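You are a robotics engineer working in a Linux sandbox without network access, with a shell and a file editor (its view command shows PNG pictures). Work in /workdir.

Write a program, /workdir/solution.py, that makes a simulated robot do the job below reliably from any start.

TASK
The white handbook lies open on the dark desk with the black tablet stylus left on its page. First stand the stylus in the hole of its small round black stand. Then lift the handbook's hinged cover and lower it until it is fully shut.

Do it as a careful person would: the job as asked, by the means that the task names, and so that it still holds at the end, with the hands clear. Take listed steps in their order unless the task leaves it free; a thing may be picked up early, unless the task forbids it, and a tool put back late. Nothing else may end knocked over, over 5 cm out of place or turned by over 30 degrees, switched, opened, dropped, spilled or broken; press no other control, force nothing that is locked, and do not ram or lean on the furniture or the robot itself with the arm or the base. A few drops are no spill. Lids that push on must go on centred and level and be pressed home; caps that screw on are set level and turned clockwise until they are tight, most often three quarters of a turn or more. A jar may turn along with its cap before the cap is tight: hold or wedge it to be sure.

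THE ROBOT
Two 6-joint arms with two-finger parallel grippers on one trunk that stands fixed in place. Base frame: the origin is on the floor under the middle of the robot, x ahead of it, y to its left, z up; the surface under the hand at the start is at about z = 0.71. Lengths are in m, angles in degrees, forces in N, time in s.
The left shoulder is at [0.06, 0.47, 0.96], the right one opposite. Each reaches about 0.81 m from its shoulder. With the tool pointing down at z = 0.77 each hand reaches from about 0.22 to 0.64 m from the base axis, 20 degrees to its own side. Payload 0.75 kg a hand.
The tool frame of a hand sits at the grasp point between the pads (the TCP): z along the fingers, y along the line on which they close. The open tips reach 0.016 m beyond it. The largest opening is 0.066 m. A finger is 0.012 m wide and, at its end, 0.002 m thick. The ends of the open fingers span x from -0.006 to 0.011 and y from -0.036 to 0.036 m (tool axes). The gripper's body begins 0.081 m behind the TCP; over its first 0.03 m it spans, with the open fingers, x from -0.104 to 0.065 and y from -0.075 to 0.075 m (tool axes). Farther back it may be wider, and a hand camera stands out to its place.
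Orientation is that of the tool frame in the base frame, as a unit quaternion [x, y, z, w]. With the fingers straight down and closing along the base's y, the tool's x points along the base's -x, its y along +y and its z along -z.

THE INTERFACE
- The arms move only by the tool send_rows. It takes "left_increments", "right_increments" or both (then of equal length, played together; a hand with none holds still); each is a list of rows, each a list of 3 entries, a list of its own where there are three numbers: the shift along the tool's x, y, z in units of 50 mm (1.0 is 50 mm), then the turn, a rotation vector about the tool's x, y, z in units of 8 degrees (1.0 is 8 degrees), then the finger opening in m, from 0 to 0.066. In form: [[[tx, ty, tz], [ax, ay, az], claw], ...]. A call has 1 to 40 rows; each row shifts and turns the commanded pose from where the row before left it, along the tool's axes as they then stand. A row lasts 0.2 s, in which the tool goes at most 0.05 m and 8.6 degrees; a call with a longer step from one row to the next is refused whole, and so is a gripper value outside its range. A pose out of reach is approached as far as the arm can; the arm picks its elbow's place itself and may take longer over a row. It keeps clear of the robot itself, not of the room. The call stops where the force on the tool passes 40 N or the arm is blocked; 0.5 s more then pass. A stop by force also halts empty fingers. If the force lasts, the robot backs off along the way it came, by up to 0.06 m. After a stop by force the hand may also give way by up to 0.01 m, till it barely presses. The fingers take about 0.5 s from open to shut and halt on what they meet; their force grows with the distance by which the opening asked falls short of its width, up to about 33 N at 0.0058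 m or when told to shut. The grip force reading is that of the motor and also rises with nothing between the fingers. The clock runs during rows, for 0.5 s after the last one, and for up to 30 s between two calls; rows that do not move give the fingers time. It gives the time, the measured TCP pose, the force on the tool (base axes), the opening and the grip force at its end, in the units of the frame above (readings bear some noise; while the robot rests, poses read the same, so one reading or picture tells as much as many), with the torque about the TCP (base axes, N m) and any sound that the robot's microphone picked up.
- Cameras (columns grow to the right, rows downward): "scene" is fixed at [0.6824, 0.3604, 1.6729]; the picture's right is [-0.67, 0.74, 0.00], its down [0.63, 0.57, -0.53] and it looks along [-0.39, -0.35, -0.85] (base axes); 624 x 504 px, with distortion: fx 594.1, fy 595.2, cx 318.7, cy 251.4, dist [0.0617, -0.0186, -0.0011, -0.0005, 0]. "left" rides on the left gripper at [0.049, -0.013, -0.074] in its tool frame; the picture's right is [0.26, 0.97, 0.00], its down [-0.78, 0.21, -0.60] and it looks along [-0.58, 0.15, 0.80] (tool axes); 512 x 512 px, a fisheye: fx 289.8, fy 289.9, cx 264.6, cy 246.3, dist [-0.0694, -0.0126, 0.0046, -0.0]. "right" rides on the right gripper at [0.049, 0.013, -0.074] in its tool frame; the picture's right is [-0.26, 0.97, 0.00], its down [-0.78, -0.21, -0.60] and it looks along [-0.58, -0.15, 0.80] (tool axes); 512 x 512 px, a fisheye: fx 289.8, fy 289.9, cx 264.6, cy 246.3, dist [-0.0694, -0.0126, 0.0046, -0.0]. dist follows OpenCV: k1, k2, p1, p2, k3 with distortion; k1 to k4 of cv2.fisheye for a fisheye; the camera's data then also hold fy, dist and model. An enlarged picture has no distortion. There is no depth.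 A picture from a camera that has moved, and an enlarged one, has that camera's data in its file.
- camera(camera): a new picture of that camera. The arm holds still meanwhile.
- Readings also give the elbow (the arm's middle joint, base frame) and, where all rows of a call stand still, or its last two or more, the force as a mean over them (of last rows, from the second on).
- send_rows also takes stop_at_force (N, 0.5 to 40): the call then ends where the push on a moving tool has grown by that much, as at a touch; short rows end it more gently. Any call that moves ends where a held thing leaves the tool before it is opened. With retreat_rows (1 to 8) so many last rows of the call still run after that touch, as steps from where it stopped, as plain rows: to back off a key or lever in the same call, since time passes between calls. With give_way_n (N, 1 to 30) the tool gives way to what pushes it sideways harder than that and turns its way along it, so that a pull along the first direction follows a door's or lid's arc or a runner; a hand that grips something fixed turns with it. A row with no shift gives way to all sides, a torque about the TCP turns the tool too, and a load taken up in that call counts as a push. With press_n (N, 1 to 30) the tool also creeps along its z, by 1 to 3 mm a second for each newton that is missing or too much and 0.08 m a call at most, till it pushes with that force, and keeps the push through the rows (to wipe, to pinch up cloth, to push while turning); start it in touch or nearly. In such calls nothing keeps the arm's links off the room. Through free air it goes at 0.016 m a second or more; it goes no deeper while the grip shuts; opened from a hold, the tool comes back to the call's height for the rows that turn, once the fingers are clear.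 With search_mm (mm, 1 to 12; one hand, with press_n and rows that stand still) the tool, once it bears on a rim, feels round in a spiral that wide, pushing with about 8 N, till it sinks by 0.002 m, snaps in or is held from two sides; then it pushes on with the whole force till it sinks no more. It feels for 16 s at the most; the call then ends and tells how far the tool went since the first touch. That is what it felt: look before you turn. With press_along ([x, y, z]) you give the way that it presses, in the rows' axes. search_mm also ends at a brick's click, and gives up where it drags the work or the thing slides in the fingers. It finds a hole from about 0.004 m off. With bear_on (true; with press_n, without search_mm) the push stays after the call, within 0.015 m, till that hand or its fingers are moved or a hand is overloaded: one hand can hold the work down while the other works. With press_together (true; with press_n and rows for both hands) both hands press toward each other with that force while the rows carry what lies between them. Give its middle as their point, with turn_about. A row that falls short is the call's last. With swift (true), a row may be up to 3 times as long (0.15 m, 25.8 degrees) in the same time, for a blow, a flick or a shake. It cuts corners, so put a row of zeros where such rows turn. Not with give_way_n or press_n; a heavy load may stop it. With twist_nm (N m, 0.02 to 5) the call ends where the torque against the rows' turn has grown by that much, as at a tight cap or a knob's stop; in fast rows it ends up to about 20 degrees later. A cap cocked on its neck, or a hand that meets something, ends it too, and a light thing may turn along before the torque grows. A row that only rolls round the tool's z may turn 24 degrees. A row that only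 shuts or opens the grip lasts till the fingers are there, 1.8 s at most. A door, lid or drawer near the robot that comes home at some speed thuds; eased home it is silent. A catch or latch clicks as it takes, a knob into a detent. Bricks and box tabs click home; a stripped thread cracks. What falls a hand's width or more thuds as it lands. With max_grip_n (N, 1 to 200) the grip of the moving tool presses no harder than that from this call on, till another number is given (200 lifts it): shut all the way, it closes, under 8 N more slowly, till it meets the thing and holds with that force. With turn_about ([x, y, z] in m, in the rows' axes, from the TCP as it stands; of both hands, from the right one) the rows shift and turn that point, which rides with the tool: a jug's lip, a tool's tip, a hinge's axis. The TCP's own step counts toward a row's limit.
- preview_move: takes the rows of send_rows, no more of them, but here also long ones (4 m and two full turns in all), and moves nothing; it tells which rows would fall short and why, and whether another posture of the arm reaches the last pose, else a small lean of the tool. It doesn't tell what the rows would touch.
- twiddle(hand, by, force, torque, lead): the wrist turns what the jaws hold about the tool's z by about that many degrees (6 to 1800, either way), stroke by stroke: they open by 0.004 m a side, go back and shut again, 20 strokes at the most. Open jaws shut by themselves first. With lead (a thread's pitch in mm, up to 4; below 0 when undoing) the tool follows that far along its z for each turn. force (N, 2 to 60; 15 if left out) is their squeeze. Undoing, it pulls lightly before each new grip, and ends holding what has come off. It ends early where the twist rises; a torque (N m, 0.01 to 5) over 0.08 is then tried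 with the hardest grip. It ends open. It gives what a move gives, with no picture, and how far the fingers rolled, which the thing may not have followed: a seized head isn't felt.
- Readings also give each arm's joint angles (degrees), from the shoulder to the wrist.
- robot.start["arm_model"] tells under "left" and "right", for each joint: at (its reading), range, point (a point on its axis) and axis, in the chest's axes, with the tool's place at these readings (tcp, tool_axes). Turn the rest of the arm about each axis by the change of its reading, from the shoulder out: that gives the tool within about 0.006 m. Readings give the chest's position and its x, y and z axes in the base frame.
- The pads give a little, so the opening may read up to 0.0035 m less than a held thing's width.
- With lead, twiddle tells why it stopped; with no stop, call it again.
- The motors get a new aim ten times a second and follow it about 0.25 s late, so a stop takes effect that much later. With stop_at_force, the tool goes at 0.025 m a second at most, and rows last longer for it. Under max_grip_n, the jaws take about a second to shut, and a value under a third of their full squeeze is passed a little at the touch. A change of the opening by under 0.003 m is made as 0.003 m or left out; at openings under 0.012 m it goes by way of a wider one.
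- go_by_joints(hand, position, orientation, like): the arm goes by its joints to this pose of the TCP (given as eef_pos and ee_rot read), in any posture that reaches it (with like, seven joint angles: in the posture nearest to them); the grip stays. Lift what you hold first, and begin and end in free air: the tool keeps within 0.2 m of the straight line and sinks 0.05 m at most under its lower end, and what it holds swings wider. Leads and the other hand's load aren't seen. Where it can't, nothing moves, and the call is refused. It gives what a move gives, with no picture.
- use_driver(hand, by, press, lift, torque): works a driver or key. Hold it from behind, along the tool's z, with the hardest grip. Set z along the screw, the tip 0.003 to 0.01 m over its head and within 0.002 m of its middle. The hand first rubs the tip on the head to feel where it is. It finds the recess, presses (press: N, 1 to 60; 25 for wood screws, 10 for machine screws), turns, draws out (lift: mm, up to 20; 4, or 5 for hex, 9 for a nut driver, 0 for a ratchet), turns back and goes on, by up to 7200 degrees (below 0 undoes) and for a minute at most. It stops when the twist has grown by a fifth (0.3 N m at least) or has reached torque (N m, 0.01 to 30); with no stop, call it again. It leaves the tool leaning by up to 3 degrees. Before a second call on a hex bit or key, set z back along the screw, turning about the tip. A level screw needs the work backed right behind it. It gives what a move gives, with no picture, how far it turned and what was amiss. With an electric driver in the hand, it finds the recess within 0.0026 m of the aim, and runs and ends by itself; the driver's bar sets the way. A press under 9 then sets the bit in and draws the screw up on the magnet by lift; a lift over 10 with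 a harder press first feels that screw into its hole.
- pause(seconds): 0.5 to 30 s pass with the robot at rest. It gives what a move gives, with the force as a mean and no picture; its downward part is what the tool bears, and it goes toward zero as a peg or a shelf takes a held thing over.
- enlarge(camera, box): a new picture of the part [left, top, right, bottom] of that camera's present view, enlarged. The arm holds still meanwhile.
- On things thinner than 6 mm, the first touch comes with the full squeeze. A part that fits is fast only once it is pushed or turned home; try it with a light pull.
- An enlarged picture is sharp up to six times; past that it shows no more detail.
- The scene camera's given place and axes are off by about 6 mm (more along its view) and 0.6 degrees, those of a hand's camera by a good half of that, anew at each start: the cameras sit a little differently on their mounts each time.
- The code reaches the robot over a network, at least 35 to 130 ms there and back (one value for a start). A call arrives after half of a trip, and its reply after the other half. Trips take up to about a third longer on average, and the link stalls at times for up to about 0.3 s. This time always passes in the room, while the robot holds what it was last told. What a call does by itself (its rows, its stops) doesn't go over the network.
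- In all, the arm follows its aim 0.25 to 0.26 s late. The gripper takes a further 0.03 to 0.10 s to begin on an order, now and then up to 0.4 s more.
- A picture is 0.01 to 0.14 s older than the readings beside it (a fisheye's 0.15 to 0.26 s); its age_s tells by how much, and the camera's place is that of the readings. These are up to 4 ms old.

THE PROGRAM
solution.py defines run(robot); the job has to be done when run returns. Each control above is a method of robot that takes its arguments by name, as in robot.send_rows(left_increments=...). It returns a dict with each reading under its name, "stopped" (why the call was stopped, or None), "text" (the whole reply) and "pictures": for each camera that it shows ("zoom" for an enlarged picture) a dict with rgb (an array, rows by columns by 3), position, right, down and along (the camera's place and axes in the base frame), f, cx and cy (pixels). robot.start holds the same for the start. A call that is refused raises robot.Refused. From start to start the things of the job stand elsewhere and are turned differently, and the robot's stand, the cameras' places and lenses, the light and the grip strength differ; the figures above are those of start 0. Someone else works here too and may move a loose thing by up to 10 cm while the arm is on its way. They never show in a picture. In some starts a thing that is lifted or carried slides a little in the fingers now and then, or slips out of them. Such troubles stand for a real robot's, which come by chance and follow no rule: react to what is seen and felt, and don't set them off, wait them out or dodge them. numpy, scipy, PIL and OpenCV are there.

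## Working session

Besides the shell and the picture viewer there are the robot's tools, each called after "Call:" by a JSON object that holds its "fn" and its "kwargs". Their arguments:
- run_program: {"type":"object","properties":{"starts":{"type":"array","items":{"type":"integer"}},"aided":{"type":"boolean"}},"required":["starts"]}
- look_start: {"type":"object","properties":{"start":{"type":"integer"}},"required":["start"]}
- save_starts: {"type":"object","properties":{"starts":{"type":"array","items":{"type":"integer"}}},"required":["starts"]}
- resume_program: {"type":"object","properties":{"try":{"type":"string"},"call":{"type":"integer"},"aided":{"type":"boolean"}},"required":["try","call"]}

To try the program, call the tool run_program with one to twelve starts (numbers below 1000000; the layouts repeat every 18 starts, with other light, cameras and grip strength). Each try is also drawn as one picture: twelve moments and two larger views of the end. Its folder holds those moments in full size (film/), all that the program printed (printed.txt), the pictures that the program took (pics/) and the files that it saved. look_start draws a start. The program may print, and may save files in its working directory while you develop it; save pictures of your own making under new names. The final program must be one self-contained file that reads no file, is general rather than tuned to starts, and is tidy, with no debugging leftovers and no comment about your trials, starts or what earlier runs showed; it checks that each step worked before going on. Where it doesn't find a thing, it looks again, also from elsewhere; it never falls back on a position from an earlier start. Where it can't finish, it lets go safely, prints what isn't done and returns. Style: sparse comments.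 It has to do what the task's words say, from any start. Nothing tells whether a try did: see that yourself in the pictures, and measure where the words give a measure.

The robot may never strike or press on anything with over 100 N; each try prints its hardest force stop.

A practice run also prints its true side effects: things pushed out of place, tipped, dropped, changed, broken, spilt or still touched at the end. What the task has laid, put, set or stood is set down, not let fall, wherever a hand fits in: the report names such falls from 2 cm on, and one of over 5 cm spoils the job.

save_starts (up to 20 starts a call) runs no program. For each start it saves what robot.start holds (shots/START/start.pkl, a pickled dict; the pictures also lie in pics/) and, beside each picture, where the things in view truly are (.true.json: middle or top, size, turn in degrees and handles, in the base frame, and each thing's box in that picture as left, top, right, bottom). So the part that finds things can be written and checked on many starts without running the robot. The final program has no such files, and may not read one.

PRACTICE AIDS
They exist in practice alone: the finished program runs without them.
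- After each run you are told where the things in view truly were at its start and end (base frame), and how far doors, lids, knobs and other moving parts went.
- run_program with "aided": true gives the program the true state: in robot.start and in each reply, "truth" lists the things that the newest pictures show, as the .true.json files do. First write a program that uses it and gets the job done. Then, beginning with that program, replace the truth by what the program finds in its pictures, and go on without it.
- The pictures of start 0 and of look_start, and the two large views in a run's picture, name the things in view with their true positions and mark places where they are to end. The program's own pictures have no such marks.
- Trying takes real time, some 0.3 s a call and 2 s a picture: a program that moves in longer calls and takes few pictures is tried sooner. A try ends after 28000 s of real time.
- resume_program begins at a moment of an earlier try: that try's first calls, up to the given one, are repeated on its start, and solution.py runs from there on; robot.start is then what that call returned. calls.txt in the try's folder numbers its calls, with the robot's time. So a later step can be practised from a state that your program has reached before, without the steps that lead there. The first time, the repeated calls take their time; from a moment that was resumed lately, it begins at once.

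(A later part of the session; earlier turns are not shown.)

```bash
cd /workdir && sed -n 460,880p solution.py
```

```text
    return guess + x if hole > 0.5 and seen[:24].sum() >= 11 and seen.sum() >= 30 else None


def centred_on_stand(view, stand, reach):
    """The view, turned so that the stand appears at its place, or None."""
    shifts = grid(steps(reach, 0.0012), steps(reach, 0.0012)) @ view.R.T[:2]
    seems = stand + shifts[stand_scores(view, stand, shifts).argmax()]
    view = view.turned(seems, stand)
    seems = fit_stand(view, stand, 0.002)
    return None if seems is None else view.turned(seems, stand)


def fit_upright(view, guess, stations, reach, lean):
    """How a stylus near an upright guess appears in one view, and at which stations its sides show."""
    toward, about = unit(np.cross(guess.axis, np.cross(view.p - guess.nib, guess.axis))), stations.mean()
    start = guess.moved(align_stylus(view, guess, toward, (reach, reach, lean), 0.4, stations, about)[0], about)
    x, (seen,) = fit(lambda x: [(view, start.moved(x, about).outline(view, stations))], np.zeros(6),
                     [0.003, 0.003, 0.003, 0.02, 0.02, 0.02], (5, 4, 3, 2, 2), 0.08)
    return start.moved(x, about), seen.reshape(2, -1)


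def triangulate(guess, sightings, up):
    """The stylus near a guess that suits the sightings (eye, how it appears, where its sides show).

    Also gives the doubt about its nib's place across the direction up; infinite where the sightings disagree.
    """
    def misses(x):
        stylus, rows = guess.moved(x, 0.01), [x / [0.01, 0.01, 0.01, 0.06, 0.06, 0.06]]
        for eye, seen, shows in sightings:
            across = unit(np.cross(seen.axis, seen.nib - eye))
            along = unit(np.cross(across, seen.nib - eye))
            rows.append([(stylus.point(0.01) - eye) @ across / 0.0005,
                         (stylus.point(0.05) - eye) @ across / 0.0005 * (shows[:, 6:].mean() > 0.6),
                         (stylus.nib - eye) @ along / 0.001 * (shows[:, :6].sum() >= 6)])
        return np.concatenate(rows)

    result = least_squares(misses, np.zeros(6), x_scale=0.01)
    spread = np.linalg.inv(result.jac.T @ result.jac)[:3, :3]
    agree = np.abs(result.fun[6:]).max() < 3 and any(shows[:, :6].sum() >= 6 for *_, shows in sightings)
    return guess.moved(result.x, 0.01), np.sqrt(np.trace(spread) - up @ spread @ up) if agree else np.inf


def posture(side, p, R):
    """The room that the joints have left at a pose (degrees, below 0 if out of reach), the wrist and the elbow."""
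    shoulder, wrist = SHOULDERS[side], p - HAND * R[:, 2]
    reach = min(norm(wrist - shoulder), STRETCH + 0.01)
    out = unit((wrist - shoulder) * [1, 1, 0])
    across = np.cross(Z, out)
    lift = (np.arccos(unit(wrist - shoulder)[2])
            - np.arccos((UPPER_ARM ** 2 + reach ** 2 - FOREARM ** 2) / (2 * UPPER_ARM * reach)))
    elbow = shoulder + UPPER_ARM * (np.sin(lift) * out + np.cos(lift) * Z)
    forearm = unit(wrist - elbow)
    bend = np.degrees(np.arccos(np.clip(forearm @ unit(elbow - shoulder), -1, 1)))
    pitch_axis = unit(np.cross(forearm, R[:, 2]))
    pitch = np.degrees(np.arccos(np.clip(forearm @ R[:, 2], -1, 1)))
    rolls = np.degrees([np.arctan2(np.cross(across, pitch_axis) @ forearm, across @ pitch_axis),
                        np.arctan2(np.cross(pitch_axis, R[:, 1]) @ R[:, 2], pitch_axis @ R[:, 1])])
    room = min(81 - np.degrees(lift), 700 * (STRETCH - reach), 166 - bend, pitch - 5, 126 - pitch,
               175 - np.abs(rolls).max())
    return room, wrist, elbow


def drawn_in(side, p, R):
    """The pose, moved toward the shoulder if the arm cannot stretch that far."""
    return SHOULDERS[side] + clipped(p - HAND * R[:, 2] - SHOULDERS[side], STRETCH) + HAND * R[:, 2], R


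def clearance(side, p, R, points):
    """The least distance from the points to the gripper and the forearm."""
    local = ((points - p) @ R)[:, None]
    gripper = norm(np.maximum(np.maximum(GRIPPER_BOXES[:, 0] - local, local - GRIPPER_BOXES[:, 1]), 0)).min()
    _, wrist, elbow = posture(side, p, R)
    t = np.clip((points - wrist) @ (elbow - wrist) / norm(elbow - wrist) ** 2, 0, 1)
    return min(gripper, norm(points - wrist - t[:, None] * (elbow - wrist)).min() - 0.035)


def gripper_corners(p, R):
    return p + np.concatenate([grid(*box.T) for box in GRIPPER_BOXES]) @ R.T


def tilted(yaw, pitch=0.0, roll=0.0):
    return rot(Z, yaw) @ rot(X, roll) @ rot(Y, pitch) @ DOWN


def plumb(R, direction, goal):
    """R after the smallest turn that takes a direction to a goal."""
    return spin(unit(np.cross(direction, goal)) * np.arccos(np.clip(direction @ goal, -1, 1))) @ R


def line(a, b, spacing=0.01):
    return np.linspace(a, b, int(norm(b - a) / spacing) + 2)


class Link:
    """The robot's controls, its latest readings and the poses that the arms were last told."""

    def __init__(self, robot):
        self.robot, self.readings = robot, dict(robot.start)
        self.commands = {side: self.pose(side) for side in SIDES}

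    def pose(self, side):
        return (np.array(self.readings[side + "_eef_pos"], float),
                Rotation.from_quat(self.readings[side + "_ee_rot"]).as_matrix())

    def call(self, control, **arguments):
        reply = getattr(self.robot, control)(**arguments)
        self.readings.update(reply)
        if reply["stopped"]:
            self.commands = {side: self.pose(side) for side in SIDES}
        return reply

    def picture(self, camera):
        return self.call("camera", camera=camera)["pictures"][camera]

    def enlarged(self, camera, box):
        return self.call("enlarge", camera=camera, box=box)["pictures"]["zoom"]


class SceneCamera:
    def __init__(self, link):
        self.link, self.correction, self.last = link, np.zeros(6), None
        self.doubt = [0.005] * 3 + [0.007] * 3

    def correct(self, x):
        """Takes over a correction of its pose, for good: the things are placed by this camera."""
        self.correction, self.doubt = self.correction + x[:6], [1e-5] * 6
        self.last = self.last.moved(x)

    def look(self):
        self.last = View(self.link.picture("scene")).moved(self.correction)
        return self.last

    def zoom(self, points):
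        return View(self.link.enlarged("scene", self.last.box(points))).moved(self.correction)


class Arm:
    """One arm and its camera. Its pose is the motors' reading plus the correction that the camera last gave."""

    doubt = [0.003] * 3 + [0.03] * 3

    def __init__(self, link, side):
        self.link, self.side = link, side
        self.sign = 1 if side == "left" else -1
        self.error, self.mount = np.zeros(6), np.zeros(6)
        self.opening, self.last = OPEN, None

    @property
    def read_p(self):
        return self.link.pose(self.side)[0]

    @property
    def read_R(self):
        return self.link.pose(self.side)[1]

    @property
    def width(self):
        return self.link.readings[self.side + "_grip_width"]

    @property
    def p(self):
        return self.read_p + self.error[:3]

    @property
    def R(self):
        return spin(self.error[3:]) @ self.read_R

    def send(self, commands):
        """Sends a row for each commanded pose. False if the robot stopped or fell short on the way."""
        for i in range(0, len(commands), 40):
            poses = [self.link.commands[self.side]] + commands[i:i + 40]
            rows = [[((q - p) @ R / 0.05).tolist(), (np.degrees(turn_between(R, Q)) @ R / 8).tolist(), self.opening]
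                    for (p, R), (q, Q) in zip(poses, poses[1:])]
            stopped = self.link.call("send_rows", **{self.side + "_increments": rows})["stopped"]
            if stopped:
                if "left the tool" in stopped:
                    self.opening = AJAR
                return False
            p, R = poses[-1]
            short = norm(p - self.read_p) > 0.05 or norm(turn_between(R, self.read_R)) > 0.2
            self.link.commands[self.side] = self.link.pose(self.side) if short else (p, R)
            if short:
                return False
        return True

    def grip(self, opening):
        self.opening = opening
        return self.send([self.link.commands[self.side]] * 4)

    def follow(self, poses, step=0.025):
        """Moves through poses. The command keeps the lead that it has over the soft joints."""
        commands, (p, R) = [], self.link.commands[self.side]
        lead = clipped(p - self.read_p, 0.035) - self.error[:3]
        lean = spin(clipped(turn_between(self.read_R, R), 0.07)) @ spin(-self.error[3:])
        for goal_p, goal_R in poses:
            shift, turn = goal_p + lead - p, turn_between(R, lean @ goal_R)
            n = int(max(norm(shift) / step, norm(turn) / min(6 * step, 0.12))) + 1
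            commands += [drawn_in(self.side, p + t * shift, spin(t * turn) @ R) for t in np.arange(1, n + 1) / n]
            p, R = commands[-1]
        return self.send(commands + commands[-1:])

    def go(self, p, R, step=0.025):
        return self.follow([(p, R)], step)

    def reach(self, p, R, within, step=0.012, from_above=False):
        """Repeats a move until the joints have got there; from above, so that a descent can follow."""
        for _ in range(12):
            hop = [(p + 0.03 * Z, R)] if from_above and self.p[2] < p[2] - within / 2 else []
            if not self.follow(hop + [(p, R)], step):
                return False
            if norm(p - self.p) < within and norm(turn_between(self.R, R)) < 12 * within:
                break
        return norm(p - self.p) < within + 0.006

    def sink(self, p, R):
        """Goes down to p in short steps. False if the hand comes to rest on something above it."""
        pushed = 0.0
        while self.p[2] > p[2] + 0.0005:
            z, step = self.p[2], np.clip(self.p[2] - p[2], 0.001, 0.0025)
            if not self.go(at_height(self.p + clipped((p - self.p) * [1, 1, 0], 0.0012), z - step), R):
                return False
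            pushed = pushed + step - (z - self.p[2]) if z - self.p[2] < 0.4 * step else 0.0
            if pushed > 0.0045:
                return False
        return True

    def rise(self, z):
        for _ in range(2):
            if self.p[2] < z - 0.03:
                self.go(at_height(self.p, z), self.R, 0.015)

    def home(self, z=TRAVEL):
        return np.array([0.33, 0.25 * self.sign, z])

    def travel(self, p, R, z=TRAVEL):
        """Goes to a pose at the height z, by way of the place where the wrist is free to roll."""
        self.rise(z)
        z = max(z, p[2])
        middle = -45 * self.sign
        yaws = [(bearing(plumb(Q, Q[:, 2], -Z)[:, 1]) - 90 - middle + 180) % 360 - 180 + middle for Q in (self.R, R)]
        via = [(self.home(z), tilted(yaw)) for yaw in np.linspace(*yaws, 4)] if abs(yaws[1] - yaws[0]) > 50 else []
        return self.follow(via + [(at_height(p, z), R)]) and (p[2] == z or self.go(p, R, 0.02))

    def park(self):
        if norm(self.p - self.home(1.05)) > 0.04 or norm(turn_between(self.R, DOWN)) > 0.2:
            self.travel(self.home(1.05), DOWN)

    def holds(self):
        return self.opening == 0 and 0.006 < self.width < 0.014

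    def let_go(self):
        """Eases off what the fingers may bear on, opens them and rises."""
        self.go(self.p + 0.006 * Z, self.R)
        self.grip(AJAR)
        self.rise(0.88)

    def tool_view(self, picture):
        view = View(picture)
        view.p, view.R = self.read_R.T @ (view.p - self.read_p), self.read_R.T @ view.R
        return view

    def view(self, picture):
        view = self.tool_view(picture).moved(self.mount)
        hide_gripper(view, self.width)
        view.p, view.R = self.p + self.R @ view.p, self.R @ view.R
        return view

    def look(self):
        self.last = self.view(self.link.picture(self.side))
        return self.last

    def zoom(self, points):
        return self.view(self.link.enlarged(self.side, self.last.box(points)))

    def calibrate(self):
        """Finds how the camera sits on its mount from the fingers' outlines against the paper."""
        view, fingers = self.tool_view(self.link.picture(self.side)), finger_outline(self.width)
        shifts = grid(steps(0.008, 0.002), steps(0.008, 0.002), steps(0.012, 0.004))
        shift = shifts[view.score(shifted(fingers, -shifts), 4, 0.5).argmax()]
        mount, (seen,) = fit(lambda x: [(view.moved(x), fingers)], np.r_[shift, 0, 0, 0],
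                             [0.004] * 3 + [0.002] * 3, (6, 4, 2, 2), 0.1)
        if seen.mean() > 0.6:
            self.mount = mount
        return seen.mean() > 0.6

    def correct(self, x):
        """Takes over a correction of the last view's pose."""
        p = self.last.p + x[:3] + spin(x[3:6]) @ (self.p - self.last.p)
        self.error = np.r_[p - self.read_p, turn_between(self.read_R, spin(x[3:6]) @ self.R)]
        self.last = self.last.moved(x)

    def localise(self, book, afresh=True):
        """Corrects the hand's pose by the book's outline. Afresh: in a posture where the last correction may be off."""
        picture, former, errors = self.link.picture(self.side), self.error, []
        span, doubt = (10, 0.012) if afresh else (2, 0.006)
        for start in [former] + [np.zeros(6)] * afresh:
            self.error = start
            self.last = self.view(picture)
            match = match_book(self.last, book, span, doubt)
            if match:
                self.correct(match[0])
                errors.append((match[1] - 4 * len(errors), self.error))
        self.error = max(errors, key=itemgetter(0), default=(0, former))[1]
        self.last = self.view(picture)
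        return bool(errors)


def grasp_pose(stylus, s, tilt, depth=0.004):
    """The pose with the pads at s from the nib and the fingertips' lowest corner depth under the axis."""
    R = tilted(bearing(-stylus.axis), np.degrees(np.arcsin(stylus.axis[2])) - tilt)
    lowest = min(R[2] @ [x, 0, 0.016] for x in (0, 0.0095))
    return at_height(stylus.point(s) - R @ PAD, stylus.point(s)[2] - depth - lowest), R


def upright_pose(held, nib, R):
    """The pose near R that holds the stylus upright with its nib at a point."""
    R = plumb(R, R @ held.axis, Z)
    return nib - R @ held.nib, R


def plan_grasp(side, places, obstacles, to_stand):
    """The place along the stylus and the tool's tilt toward the nib that suit all the places, or None."""
    fingers, options = grid([0.005], [-0.02, 0.02], [0.012, -0.005, -0.02, -0.04]), []
    for s, tilt in grid(np.arange(0.045 if to_stand else 0.035, 0.116, 0.01), np.arange(0, 41, 5)):
        poses = [grasp_pose(stylus, s, tilt) for stylus in places]
        # How high the gripper would pass over the desk with the stylus in its stand.
        height = HOLE_BOTTOM - DESK + ((gripper_corners(*poses[0]) - places[0].nib) @ places[0].axis).min()
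        if to_stand and height < 0.025:
            continue
        room = min(posture(side, p + z * Z, R)[0] for p, R in poses for z in (0, 0.06))
        gap = min(clearance(side, p + z * Z, R, PLATFORM) for p, R in poses for z in (0, 0.03, 0.06))
        free = norm(((obstacles - poses[0][0]) @ poses[0][1])[:, None] - fingers).min()
        if room > 5 and gap > 0.012:
            margin = min(room, 14) / 4 + min(gap, 0.028) * 200 + min(free, 0.025) * 250
            strain = 30 * abs(s - 0.075) + abs(tilt - 20 - 15 * to_stand) / 40
            options.append((margin + to_stand * min(height, 0.05) * 80 - strain, s, tilt))
    return max(options)[1:] if options else None


def plan_insertion(held, stand):
    """The right hand's orientation over the stand, or None."""
    options = []
    for yaw in range(-120, 61, 10):
        poses = [upright_pose(held, at_height(stand, z), tilted(yaw, 55)) for z in (HOLE_BOTTOM, STAND_TOP + 0.04)]
        room = min(posture("right", *pose)[0] for pose in poses)
        gap = min(clearance("right", p - back * R[:, 2], R, PLATFORM) for p, R in poses for back in (0, 0.06))
        if room > 3 and gap > 0.012 and gripper_corners(*poses[0])[:, 2].min() > DESK + 0.015:
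            options.append((min(room, 15) / 5 + min(gap, 0.035) * 150 - abs(yaw + 85) / 80, yaw))
    return tilted(max(options)[1], 55) if options else None


def plan_watch(stand, book, right_pose, scene):
    """Poses of the left hand that see the stand from other sides than the scene camera, best first."""
    nib, other, options = at_height(stand, STAND_TOP + 0.03), gripper_corners(*right_pose), []
    for x, y, z in grid(steps(0.14, 0.07), [-0.04, 0, 0.05, 0.1], [0.9, 0.96, 1.02]):
        p = book.point([x, y, z])
        slant = np.degrees(np.arctan2(norm((p - nib)[:2]) + 0.07, z + 0.04 - nib[2]))
        R = tilted(bearing(nib - p), -np.clip(slant - 40, 0, 30))
        eye = p + R @ [0.049, -0.013, -0.074]
        if posture("left", p, R)[0] < 10 or clearance("left", p, R, PLATFORM) < 0.04:
            continue
        if clearance("left", p, R, other) > 0.08 and clearance("right", *right_pose, line(nib, eye)[3:]) > 0.01:
            sight = unit(eye - nib)
            parallax = np.arccos(unit(at_height(eye - nib, 0)) @ unit(at_height(scene - nib, 0)))
            blocks = clearance("left", p, R, line(nib, scene)) < 0.03
            worth = min(parallax, 0.9) + 2 * min(sight[2], 0.72) - 0.5 * norm(eye - nib) - blocks
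            options.append((worth, p, R, sight))
    chosen = []
    for _, p, R, sight in sorted(options, key=itemgetter(0), reverse=True):
        if all(sight @ former[2] < np.cos(0.25) for former in chosen):
            chosen.append((p, R, sight))
    return [pose[:2] for pose in chosen[:4]]


LOOKOUTS = {"right": [(-0.03, -0.05, DOWN), (-0.02, -0.28, DOWN)],
            "left": [(-0.08, 0.05, tilted(-85, -10)), (0.05, 0.1, tilted(-100, -12)), (-0.03, 0.1, DOWN),
                     (-0.09, 0.14, tilted(-80, -15)), (-0.02, 0.03, tilted(-90, -8))]}
# The cover's angle and the distance from the hinge at which a fingertip bears it.
LIFT = [(178, 0.195)] + [(angle, 0.192) for angle in range(171, 86, -7)]
WAIT = (72, 0.198)
LOWER = ([(angle, 0.197) for angle in range(66, 9, -7)]
         + [(6, 0.197), (3.5, 0.2), (2, 0.205), (1, 0.211), (0.4, 0.216), (0.2, 0.222), (0.2, 0.23), (0.4, 0.24)])


def bearing_pose(book, side, x, yaw, angle, radius):
    """The pose of an open hand whose lower fingertip lies at this place on the cover's way."""
    sign, roll = (1, -55) if side == "left" else (-1, 48)
    R = book.R @ tilted(yaw, 0, roll)
    return book.point(HINGE + x * X - radius * rot(X, -angle) @ Y) - R @ (FINGERTIP * [1, sign, 1]), R


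def plan_cover(book, stand):
    """For each hand its place along the cover's edge and its yaw, or None."""
    stylus = line(stand, stand + 0.16 * Z)
    options = []
    for x, yaw in grid(steps(0.075, 0.015), steps(30, 10)):
        poses = [bearing_pose(book, "right", x, yaw, *at) for at in [WAIT] + LOWER[::3] + LOWER[-1:]]
        room = min(posture("right", *pose)[0] for pose in poses)
        gap = min(min(clearance("right", *pose, stylus) - 0.012, clearance("right", *pose, PLATFORM)) for pose in poses)
        if room > 2 and gap > 0.003:
            options.append((min(room, 12) / 4 + min(gap, 0.035) * 200 - 10 * abs(x) - abs(yaw) / 40, x, yaw))
    for _, x, yaw in sorted(options, reverse=True):
        other = gripper_corners(*bearing_pose(book, "right", x, yaw, *WAIT))
        for left_x in sorted(steps(0.075, 0.015), key=abs):
            poses = [bearing_pose(book, "left", left_x, 0, *at) for at in LIFT[::4] + [(75, 0.192)]]
            fits = all(posture("left", *pose)[0] > 5 and clearance("left", *pose, PLATFORM) > 0.025 for pose in poses)
            if fits and abs(left_x - x) > 0.07 and clearance("left", *poses[-1], other) > 0.025:
                return (left_x, 0), (x, yaw)
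    return None


class Job:
    def __init__(self, robot):
        link = Link(robot)
        self.scene, self.left, self.right = SceneCamera(link), Arm(link, "left"), Arm(link, "right")
        self.book, self.stand, self.missed = Book(0.4, 0, 0), None, []

    def other(self, arm):
        return self.left if arm is self.right else self.right

    def cameras(self, *arms):
```

```bash
cd /workdir && sed -n 880,1268p solution.py
```

```text
    def cameras(self, *arms):
        """The scene camera, then the hands' cameras from several places."""
        yield self.scene
        for arm in arms:
            for x, y, R in LOOKOUTS[arm.side]:
                p, other = self.book.point([x, y, TRAVEL]), gripper_corners(self.other(arm).p, self.other(arm).R)
                if posture(arm.side, p, R)[0] > 5 and clearance(arm.side, p, R, other) > 0.05:
                    arm.travel(p, R)
                    arm.localise(self.book)
                    yield arm
            arm.park()
        yield self.scene

    def park(self):
        self.left.park()
        self.right.park()

    def find_book(self):
        for camera in self.cameras(self.right, self.left):
            view = camera.look()
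            guess = search_book(view, self.book.p, 0.16)
            x, (seen,) = fit(lambda x: [(view.moved(x), Book(*guess + x[6:]).outline())], np.zeros(9),
                             camera.doubt + [0.05, 0.05, 10], (10, 6, 4, 2, 2), 0.2)
            if (seen.reshape(6, -1).sum(1) >= 10).sum() >= 3:
                camera.correct(x)
                self.book = Book(*guess + x[6:])
                return
        raise Unfinished("the handbook is not to be seen")

    def empty_stand(self, camera):
        for guess in stand_candidates(camera.look(), self.book):
            stand = fit_stand(camera.zoom(guess + grid(*[[-0.05, 0.05]] * 2, [0, 0.03])), guess, 0.008)
            if stand is not None:
                return at_height(stand, DESK)
        return None

    def find_stand(self):
        for camera in self.cameras(self.left):
            stand = self.empty_stand(camera)
            if stand is not None:
                self.stand = stand
                return True
        return False

    def stand_has_moved(self):
        """Whether the stand no longer shows at its place, and shows empty at another."""
        shifts = grid(steps(0.012, 0.001), steps(0.012, 0.001), [0])
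        for camera in (self.left, self.scene):
            camera.look()
            view = camera.zoom(self.stand + grid(*[[-0.05, 0.05]] * 2, [0, 0.03]))
            if stand_scores(view, self.stand, shifts).max() > 1.4:
                return False
        return any(stand is not None and norm(stand - self.stand) > 0.015
                   for stand in map(self.empty_stand, (self.left, self.scene)))

    def match_stylus(self, camera, guess):
        around = guess.point(np.array([-0.03, STYLUS_LENGTH + 0.03]))[:, None] + grid(*[[-0.015, 0.015]] * 2, [0])
        view, match = camera.zoom(around.reshape(-1, 3)), fit_on_paper if self.book.bears(guess) else fit_on_desk
        return max(match(view, guess), match(view, guess.flipped()), key=itemgetter(1))

    def find_stylus(self):
        """The lying stylus. A streak on the desk where a pick has already failed counts only if no other shows."""
        tried = []
        for camera in self.cameras(self.right, self.left):
            view, on_desk = camera.look(), []
            guesses = [*stylus_candidates(view, self.book), *stylus_candidates(view.tinted(), self.book)]
            for guess in sorted(guesses, key=self.book.bears, reverse=True):
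                stylus, quality = self.match_stylus(camera, guess)
                if quality > 1 and self.book.bears(guess):
                    return stylus
                if quality > 1:
                    misses = sum(norm(stylus.middle - place) < 0.03 for place in self.missed)
                    (tried if misses else on_desk).append((stylus, quality - 0.1 * misses))
            if on_desk:
                return max(on_desk, key=itemgetter(1))[0]
        if not tried:
            raise Unfinished("the stylus is not to be seen")
        return max(tried, key=itemgetter(1))[0]

    def calibrate(self, arm):
        y = 0.2 if arm is self.left else -0.01
        for dx, dy in ((-0.05, 0), (-0.03, 0.03), (-0.06, -0.025)):
            arm.travel(self.book.point([dx, y + dy, 0.85]), DOWN, 0.9)
            if arm.calibrate():
                break
        arm.localise(self.book)

    def sight(self, arm, guess):
        """Corrects the hand's pose and the lying stylus from close by. None if the stylus is not there."""
        if not self.book.bears(guess):
            arm.localise(self.book, afresh=False)
            x, score = align_stylus(arm.last.tinted(), guess, Z, (0.008, 0.014, 5), 0.15)
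            return guess.moved(x) if score > 0.56 else None
        view, book = arm.look(), self.book.outline()

        def model(x):
            return [(view.moved(x), book), (view.moved(x), guess.moved(x[6:]).outline(view.moved(x)))]

        fits = [fit(model, np.r_[np.zeros(6), start], arm.doubt + lying_sigma(guess), (10, 7, 5, 3, 2, 2), 0.1)
                for start in (align_stylus(view, guess, Z, (0.008, 0.014, 4), 0.8)[0], np.zeros(6))]
        x, (_, seen) = max(fits, key=lambda result: result[1][1].mean())
        if seen.mean() < 0.35:
            return None
        arm.correct(x)
        return guess.moved(x[6:])

    def pick(self, arm, stylus, s, tilt):
        """Grips the stylus and lifts it a little. Returns it in the tool frame, or None."""
        p, R = grasp_pose(stylus, s, tilt)
        arm.opening = AJAR
        arm.travel(p + 0.06 * Z, R, 0.89)
        arm.localise(self.book)
        for height, within in ((0.035, 0.004), (0.016, 0.002)):
            stylus = self.sight(arm, stylus) if arm.reach(p + height * Z, R, within, from_above=True) else None
            if stylus is None:
                return None
            p, R = grasp_pose(stylus, s, tilt)
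        arm.reach(p + 0.009 * Z, R, 0.0015, from_above=True)
        # On the dark desk the height is less certain, so the fingers go a little lower.
        if not arm.sink(p if self.book.bears(stylus) else p - 0.003 * Z, R):
            arm.reach(at_height(p, arm.p[2] + 0.0015), R, 0.001, from_above=True)
        stylus = self.sight(arm, stylus)
        if stylus is None:
            return None
        miss = grasp_pose(stylus, s, tilt)[0] - arm.p
        if abs(miss @ arm.R[:, 1]) > 0.007 or miss[2] < -0.003 and self.book.bears(stylus):
            return None
        held = stylus.seen_from(arm.p, arm.R)
        if not arm.grip(0.0):
            arm.grip(0.0)
        if 0.007 < arm.width < 0.014:
            arm.go(arm.p + 0.05 * Z, R, 0.01)
        if not arm.holds():
            return None
        axis = unit(held.axis * [1, 0, 1])
        return Stylus(held.point(s) * [1, 0, 1] - s * axis, axis)

    def obstacles(self, stylus):
        """Points of the stand, and of the book if the stylus lies beside it."""
        stand = self.stand + grid(steps(0.018, 0.009), steps(0.018, 0.009), [0.01, 0.03])
        page = self.book.point(grid(steps(BOOK_WIDTH / 2, 0.01), steps(BOOK_LENGTH / 2, 0.01), [PAGE]))
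        return stand if self.book.bears(stylus) else np.concatenate([stand, page])

    def resting_place(self, yaw=0):
        axis = self.book.R @ rot(Z, yaw) @ -X
        return Stylus(self.book.point([0, -0.03, PAGE + STYLUS_RADIUS]) - STYLUS_LENGTH / 2 * axis, axis)

    def lay(self, arm, place, grasp):
        """Lays the stylus down, if the hand still holds it, and lets go."""
        p, R = grasp_pose(place, *grasp)
        if arm.holds():
            self.other(arm).park()
            arm.travel(p + 0.06 * Z, R, max(arm.p[2], 0.85))
            arm.localise(self.book)
            arm.reach(p + 0.012 * Z, R, 0.003, from_above=True)
            arm.sink(p - 0.008 * Z, R)
        arm.let_go()

    def fetch(self, stylus):
        """Lays a stylus that is hard to see, or awkward for the right hand, on the middle of the page."""
        arms = (self.left, self.right) if stylus.middle[1] > 0 else (self.right, self.left)
        for place, arm in itertools.product(map(self.resting_place, (0, 70, -70)), arms):
            for lying, laid in ((stylus, place), (stylus.flipped(), place.flipped())):
                grasp = plan_grasp(arm.side, [lying, laid], self.obstacles(stylus), False)
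                if grasp is None:
                    continue
                self.other(arm).park()
                if self.pick(arm, lying, *grasp):
                    self.lay(arm, laid, grasp)
                else:
                    self.missed.append(stylus.middle)
                    arm.let_go()
                return
        raise Unfinished("the stylus is out of reach")

    def watch(self, poses, held, reach, lean):
        """Measures the held stylus against the stand with the scene camera and the left hand's, or gives None."""
        left, right, sightings, best = self.left, self.right, [], (0.0032, None)
        stations = STATIONS[STATIONS < min(-held.nib @ held.axis - 0.008, 0.055)]
        for i, pose in enumerate([None] + poses):
            if pose is None:
                self.scene.look()
            else:
                if norm(pose[0] - left.p) > 0.04:
                    left.travel(*pose, min(pose[0][2], left.p[2]))
                left.localise(self.book)
            guess = held.carried(right.p, right.R)
            around = self.stand + grid(*[[-0.05, 0.05]] * 2, [-0.01, guess.point(0.07)[2] - DESK])
            view = centred_on_stand((left if pose else self.scene).zoom(around), self.stand, 0.03)
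            if view is None:
                continue
            stylus, seen = fit_upright(view, guess, stations, reach, lean)
            if seen.mean() < 0.45 and (pose is None or seen[:, :6].sum() < 8):
                continue
            sighting = (view.p - right.p) @ right.R, stylus.seen_from(right.p, right.R), seen
            for n in range(1, len(sightings) + 1):
                for former in itertools.combinations(sightings, n):
                    measured, doubt = triangulate(held, [*former, sighting], Z @ right.R)
                    best = min(best, (doubt, measured), key=itemgetter(0))
            if best[0] < 0.0018:
                poses.insert(0, poses.pop(i - 1))
                break
            sightings.append(sighting)
        return best[1]

    def aim(self, held, R, poses):
        """Brings the nib over the hole. Returns the stylus in the tool frame, or None if that failed."""
        arm = self.right
        for i, height in enumerate((0.036, 0.026, 0.026, 0.026, 0.026)):
            if arm.holds():
                arm.reach(*upright_pose(held, at_height(self.stand, STAND_TOP + height), R), 0.003, from_above=True)
            former, held = held, self.watch(poses, held, *((0.014, 6) if i else (0.03, 14))) if arm.holds() else None
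            if held is None:
                break
            stylus = held.carried(arm.p, arm.R)
            if (i and norm((arm.R @ (held.nib - former.nib))[:2]) < 0.003
                    and norm((stylus.nib - self.stand)[:2]) < 0.005 and norm(stylus.axis[:2]) < 0.06):
                return held
        return None

    def insert(self, held):
        """Sets the held stylus into the hole. True if its nib went down to the bottom."""
        arm = self.right
        for _ in range(3):
            R = plan_insertion(held, self.stand)
            if R is None:
                return False
            above = upright_pose(held, at_height(self.stand, STAND_TOP + 0.05), R)
            self.left.park()
            arm.travel(*above, above[0][2])
            if not arm.holds():
                return False
            arm.localise(self.book)
            aimed = self.aim(held, R, plan_watch(self.stand, self.book, above, self.scene.last.p))
            if not arm.holds():
                return False
            if aimed is not None:
                held = aimed
                arm.reach(*upright_pose(held, at_height(self.stand, STAND_TOP + 0.008), R), 0.002, from_above=True)
                arm.sink(*upright_pose(held, at_height(self.stand, HOLE_BOTTOM - 0.008), R))
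                at_bottom = held.carried(arm.p, arm.R).nib[2] < HOLE_BOTTOM + 0.013
                if not arm.holds() or at_bottom and not self.stand_has_moved():
                    return True
            arm.rise(above[0][2] + 0.02)
            self.find_stand()
        return False

    def release(self):
        """Lets go of the standing stylus and draws the fingers back along themselves."""
        arm = self.right
        arm.go(arm.p + 0.006 * Z, arm.R)
        arm.grip(0.05)
        arm.go(arm.p - 0.06 * arm.R[:, 2] + 0.02 * Z, arm.R, 0.01)

    def stands(self):
        """Whether two looks show the stylus upright at the stand."""
        upright, count = Stylus(at_height(self.stand, HOLE_BOTTOM), Z), 0
        for camera in self.cameras(self.left):
            camera.look()
            view = camera.zoom(self.stand + grid(*[[-0.035, 0.035]] * 2, [0, 0.175]))
            count += fit_upright(view, upright, STATIONS[STATIONS > 0.03], 0.018, 9)[1].mean() > 0.45
            if count == 2:
                return True
        return False

    def stand_stylus(self):
        self.calibrate(self.left)
        self.left.park()
        self.calibrate(self.right)
        for _ in range(10):
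            self.park()
            self.find_book()
            if not self.find_stand():
                raise Unfinished("the stand is not to be seen")
            stylus = self.find_stylus()
            self.left.park()
            grasp = plan_grasp("right", [stylus], self.obstacles(stylus), True) if self.book.bears(stylus) else None
            if grasp is None:
                self.fetch(stylus)
                continue
            held = self.pick(self.right, stylus, *grasp)
            if held is None:
                self.right.let_go()
                continue
            try:
                if self.insert(held):
                    self.release()
            finally:
                if self.right.opening == 0:
                    self.lay(self.right, self.resting_place(), grasp)
            self.park()
            if self.stands():
                return
        raise Unfinished("the stylus could not be stood")

    def cover_state(self, camera):
        view = camera.look()
        gap = view.pixels(0.006, at_height(self.book.p, PAGE))
        cover, spine = view.score(self.book.cover(), gap, 0.4), view.score(self.book.spine(), gap, 0.4)
        page = view.score(self.book.page().reshape(3, -1, 3, 3), gap, 0.4)
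        face = view.sample(view.project(self.book.point(grid(steps(0.08, 0.005), steps(0.09, 0.005), [PAGE]))))
        printed = (face < 0.6 * np.percentile(np.nan_to_num(face), 90)).mean()
        if cover > 0.5:
            return "open"
        return "shut" if spine > 0.5 and page.min() > 0.4 and printed > 0.35 else "unclear"

    def swing_cover(self):
        """The left hand lifts the cover over the upright, the right one takes it and eases it down.

        True if the fingertip that presses it home at the end comes to rest at the shut cover's height.
        """
        left, right, book = self.left, self.right, self.book
        plan = plan_cover(book, self.stand)
        if plan is None:
            raise Unfinished("there is no room to shut the cover")
        places = dict(zip((left, right), plan))

        def pose(arm, angle, radius=0.197):
            return bearing_pose(book, arm.side, *places[arm], angle, radius)

        def learn(arm, p, R):
            there = arm.localise(book) and arm.reach(p, R, 0.004, 0.02) and arm.localise(book, afresh=False)
            return arm.error if there else None

        # The open book is the only landmark, so the errors at both ends of each way are taken beforehand.
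        left.opening = right.opening = OPEN
        left.travel(*pose(left, 115))
        left_high = learn(left, *pose(left, 115))
        p, R = pose(left, *LIFT[0])
        outside = p - 0.06 * R[:, 2]
        left.travel(outside + 0.06 * Z, R)
        left_low = learn(left, outside, R)
        right.travel(*pose(right, 25))
        right_low = learn(right, *pose(right, 10))
        right.follow([pose(right, 30), pose(right, 55), pose(right, *WAIT)])
        right_high = learn(right, *pose(right, *WAIT))
        if any(error is None for error in (left_high, left_low, right_low, right_high)):
            return False
        if not left.localise(book, afresh=False) or norm(left.error[:3] - left_low[:3]) > 0.008:
            return False
        if not all(left.reach(p - back * R[:, 2], R, 0.004, 0.008) for back in (0.04, 0.02, 0)):
            return False
        for angle, radius in LIFT[1:]:
            left.error = left_high + (left_low - left_high) * np.interp(angle, [115, 178], [0, 1])
            left.reach(*pose(left, angle, radius), 0.006, 0.008)
        if self.cover_state(self.scene) == "open":
            return False
        for arm, angle in ((left, 83), (left, 78), (right, 67), (left, 73)):
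            arm.reach(*pose(arm, angle), 0.004, 0.005)
        left.go(*pose(left, 105, 0.24))
        for angle, radius in LOWER:
            right.error = right_low + (right_high - right_low) * np.interp(angle, [10, WAIT[0]], [0, 1])
            right.reach(*pose(right, angle, radius), *((0.006, 0.008) if angle > 8 else (0.002, 0.003)))
        book.angle = 0
        p, R = pose(right, 0)
        for over in (right.p + 0.07 * Z, p + 0.07 * Z, p + 0.014 * Z):
            right.reach(over, R, 0.005)
        right.sink(p - 0.008 * Z, R)
        return right.p[2] < p[2] + 0.01

    def looks_shut(self):
        states = map(self.cover_state, self.cameras(self.left))
        return next((state for state in states if state != "unclear"), "unclear") == "shut"

    def shut_cover(self):
        self.park()
        for _ in range(3):
            self.find_book()
            pressed = self.swing_cover()
            self.park()
            if pressed and self.looks_shut():
                return
        raise Unfinished("the cover is not shut")


def run(robot):
    job = Job(robot)
    undone = "the stylus is not in its stand and the handbook is not shut"
    try:
        job.find_book()
        job.stand_stylus()
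        undone = "the handbook is not shut"
        job.shut_cover()
        undone = "the stylus is not in its stand"
        if not job.stands():
            raise Unfinished("it was not seen there at the end")
    except (Unfinished, robot.Refused) as trouble:
        print(f"Not done: {undone} ({trouble}).")
    job.park()
```

```bash
cd /workdir && ls runs | tail -8 && ls runs/035* | head -30 && cat dev/dbg.py | head -80
```

```text
034_start5002
034_start6003
034_start7004
034_start8005
034_start9009
035_start305
035_start310
035_start312
runs/035_start305:
calls.txt
film
film.png
fit001.jpg
fit002.jpg
fit003.jpg
fit004.jpg
fit005.jpg
fit006.jpg
fit007.jpg
fit008.jpg
fit009.jpg
fit010.jpg
fit011.jpg
fit012.jpg
fit013.jpg
fit014.jpg
fit015.jpg
fit016.jpg
fit017.jpg
fit018.jpg
fit019.jpg
fit020.jpg
fit021.jpg
fit022.jpg
fit023.jpg
fit024.jpg
fit025.jpg
fit026.jpg


np.set_printoptions(suppress=True, linewidth=220, precision=1, legacy='1.25')
DRAW = {'on': True, 'n': 0, 'ims': [], 'save': True, 'truth': {}}
def draw(pairs, seen):
    if not DRAW['on']: return
    groups = {}
    for (v, o), ok in zip(pairs, seen):
        im = groups.setdefault(id(v.rgb), (255 * (v.rgb[..., ::-1] / 255.) ** 0.65).astype(np.uint8).copy())
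        for i, u in enumerate(v.project(o[:, 0])):
            if np.abs(u).max() < 2000: cv2.circle(im, tuple(np.round(u * 16).astype(int).tolist()), 20, (0, 220, 0) if ok[i] else (0, 0, 255), -1, cv2.LINE_AA, 4)
    for im in groups.values():
        DRAW['n'] += 1
        if DRAW['save']: cv2.imwrite('fit%03d.jpg' % DRAW['n'], im)
        else: DRAW['ims'].append(im)
    if DRAW['save']: print('[%d]' % DRAW['n'], end='')
def heard(reply, old, args):
    for side in ('left', 'right'):
        k = side + '_eef_pos'
        if k not in reply: pass
        elif side + '_increments' not in args and norm(np.subtract(reply[k], old[k])) > 0.003: print('   drift', side, np.subtract(reply[k], old[k]) * 1e3, reply['time'])
    if reply.get('stopped'): print('STOPPED', reply['time'], reply['stopped'])
    for k, v in reply.items():
        if any(w in k for w in ('sound', 'hear', 'short', 'micro')): print('NOTE', reply['time'], k, str(v)[:200])
    if 'truth' in reply: DRAW['truth'] = {t['name']: t for t in reply['truth']}
    DRAW['time'] = reply.get('time', DRAW.get('time'))
def tell(*names):
    T = DRAW['truth']
    return 't=%s ' % DRAW.get('time') + ' '.join('%s %s' % (n, [T[n].get(k) for k in ('centre', 'yaw', 'tilt', 'now') if k in T[n]]) for n in names if n in T)

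import builtins
LOG = []
def print(*a, end=chr(10)):
    if not DRAW['save'] or (a and str(a[0]).startswith(('Not done', 'STOPPED', 'NOTE'))): builtins.print(*a, end=end)
    if DRAW['save']:
        with open('log.txt', 'a') as f: builtins.print(*a, end=end, file=f)
```

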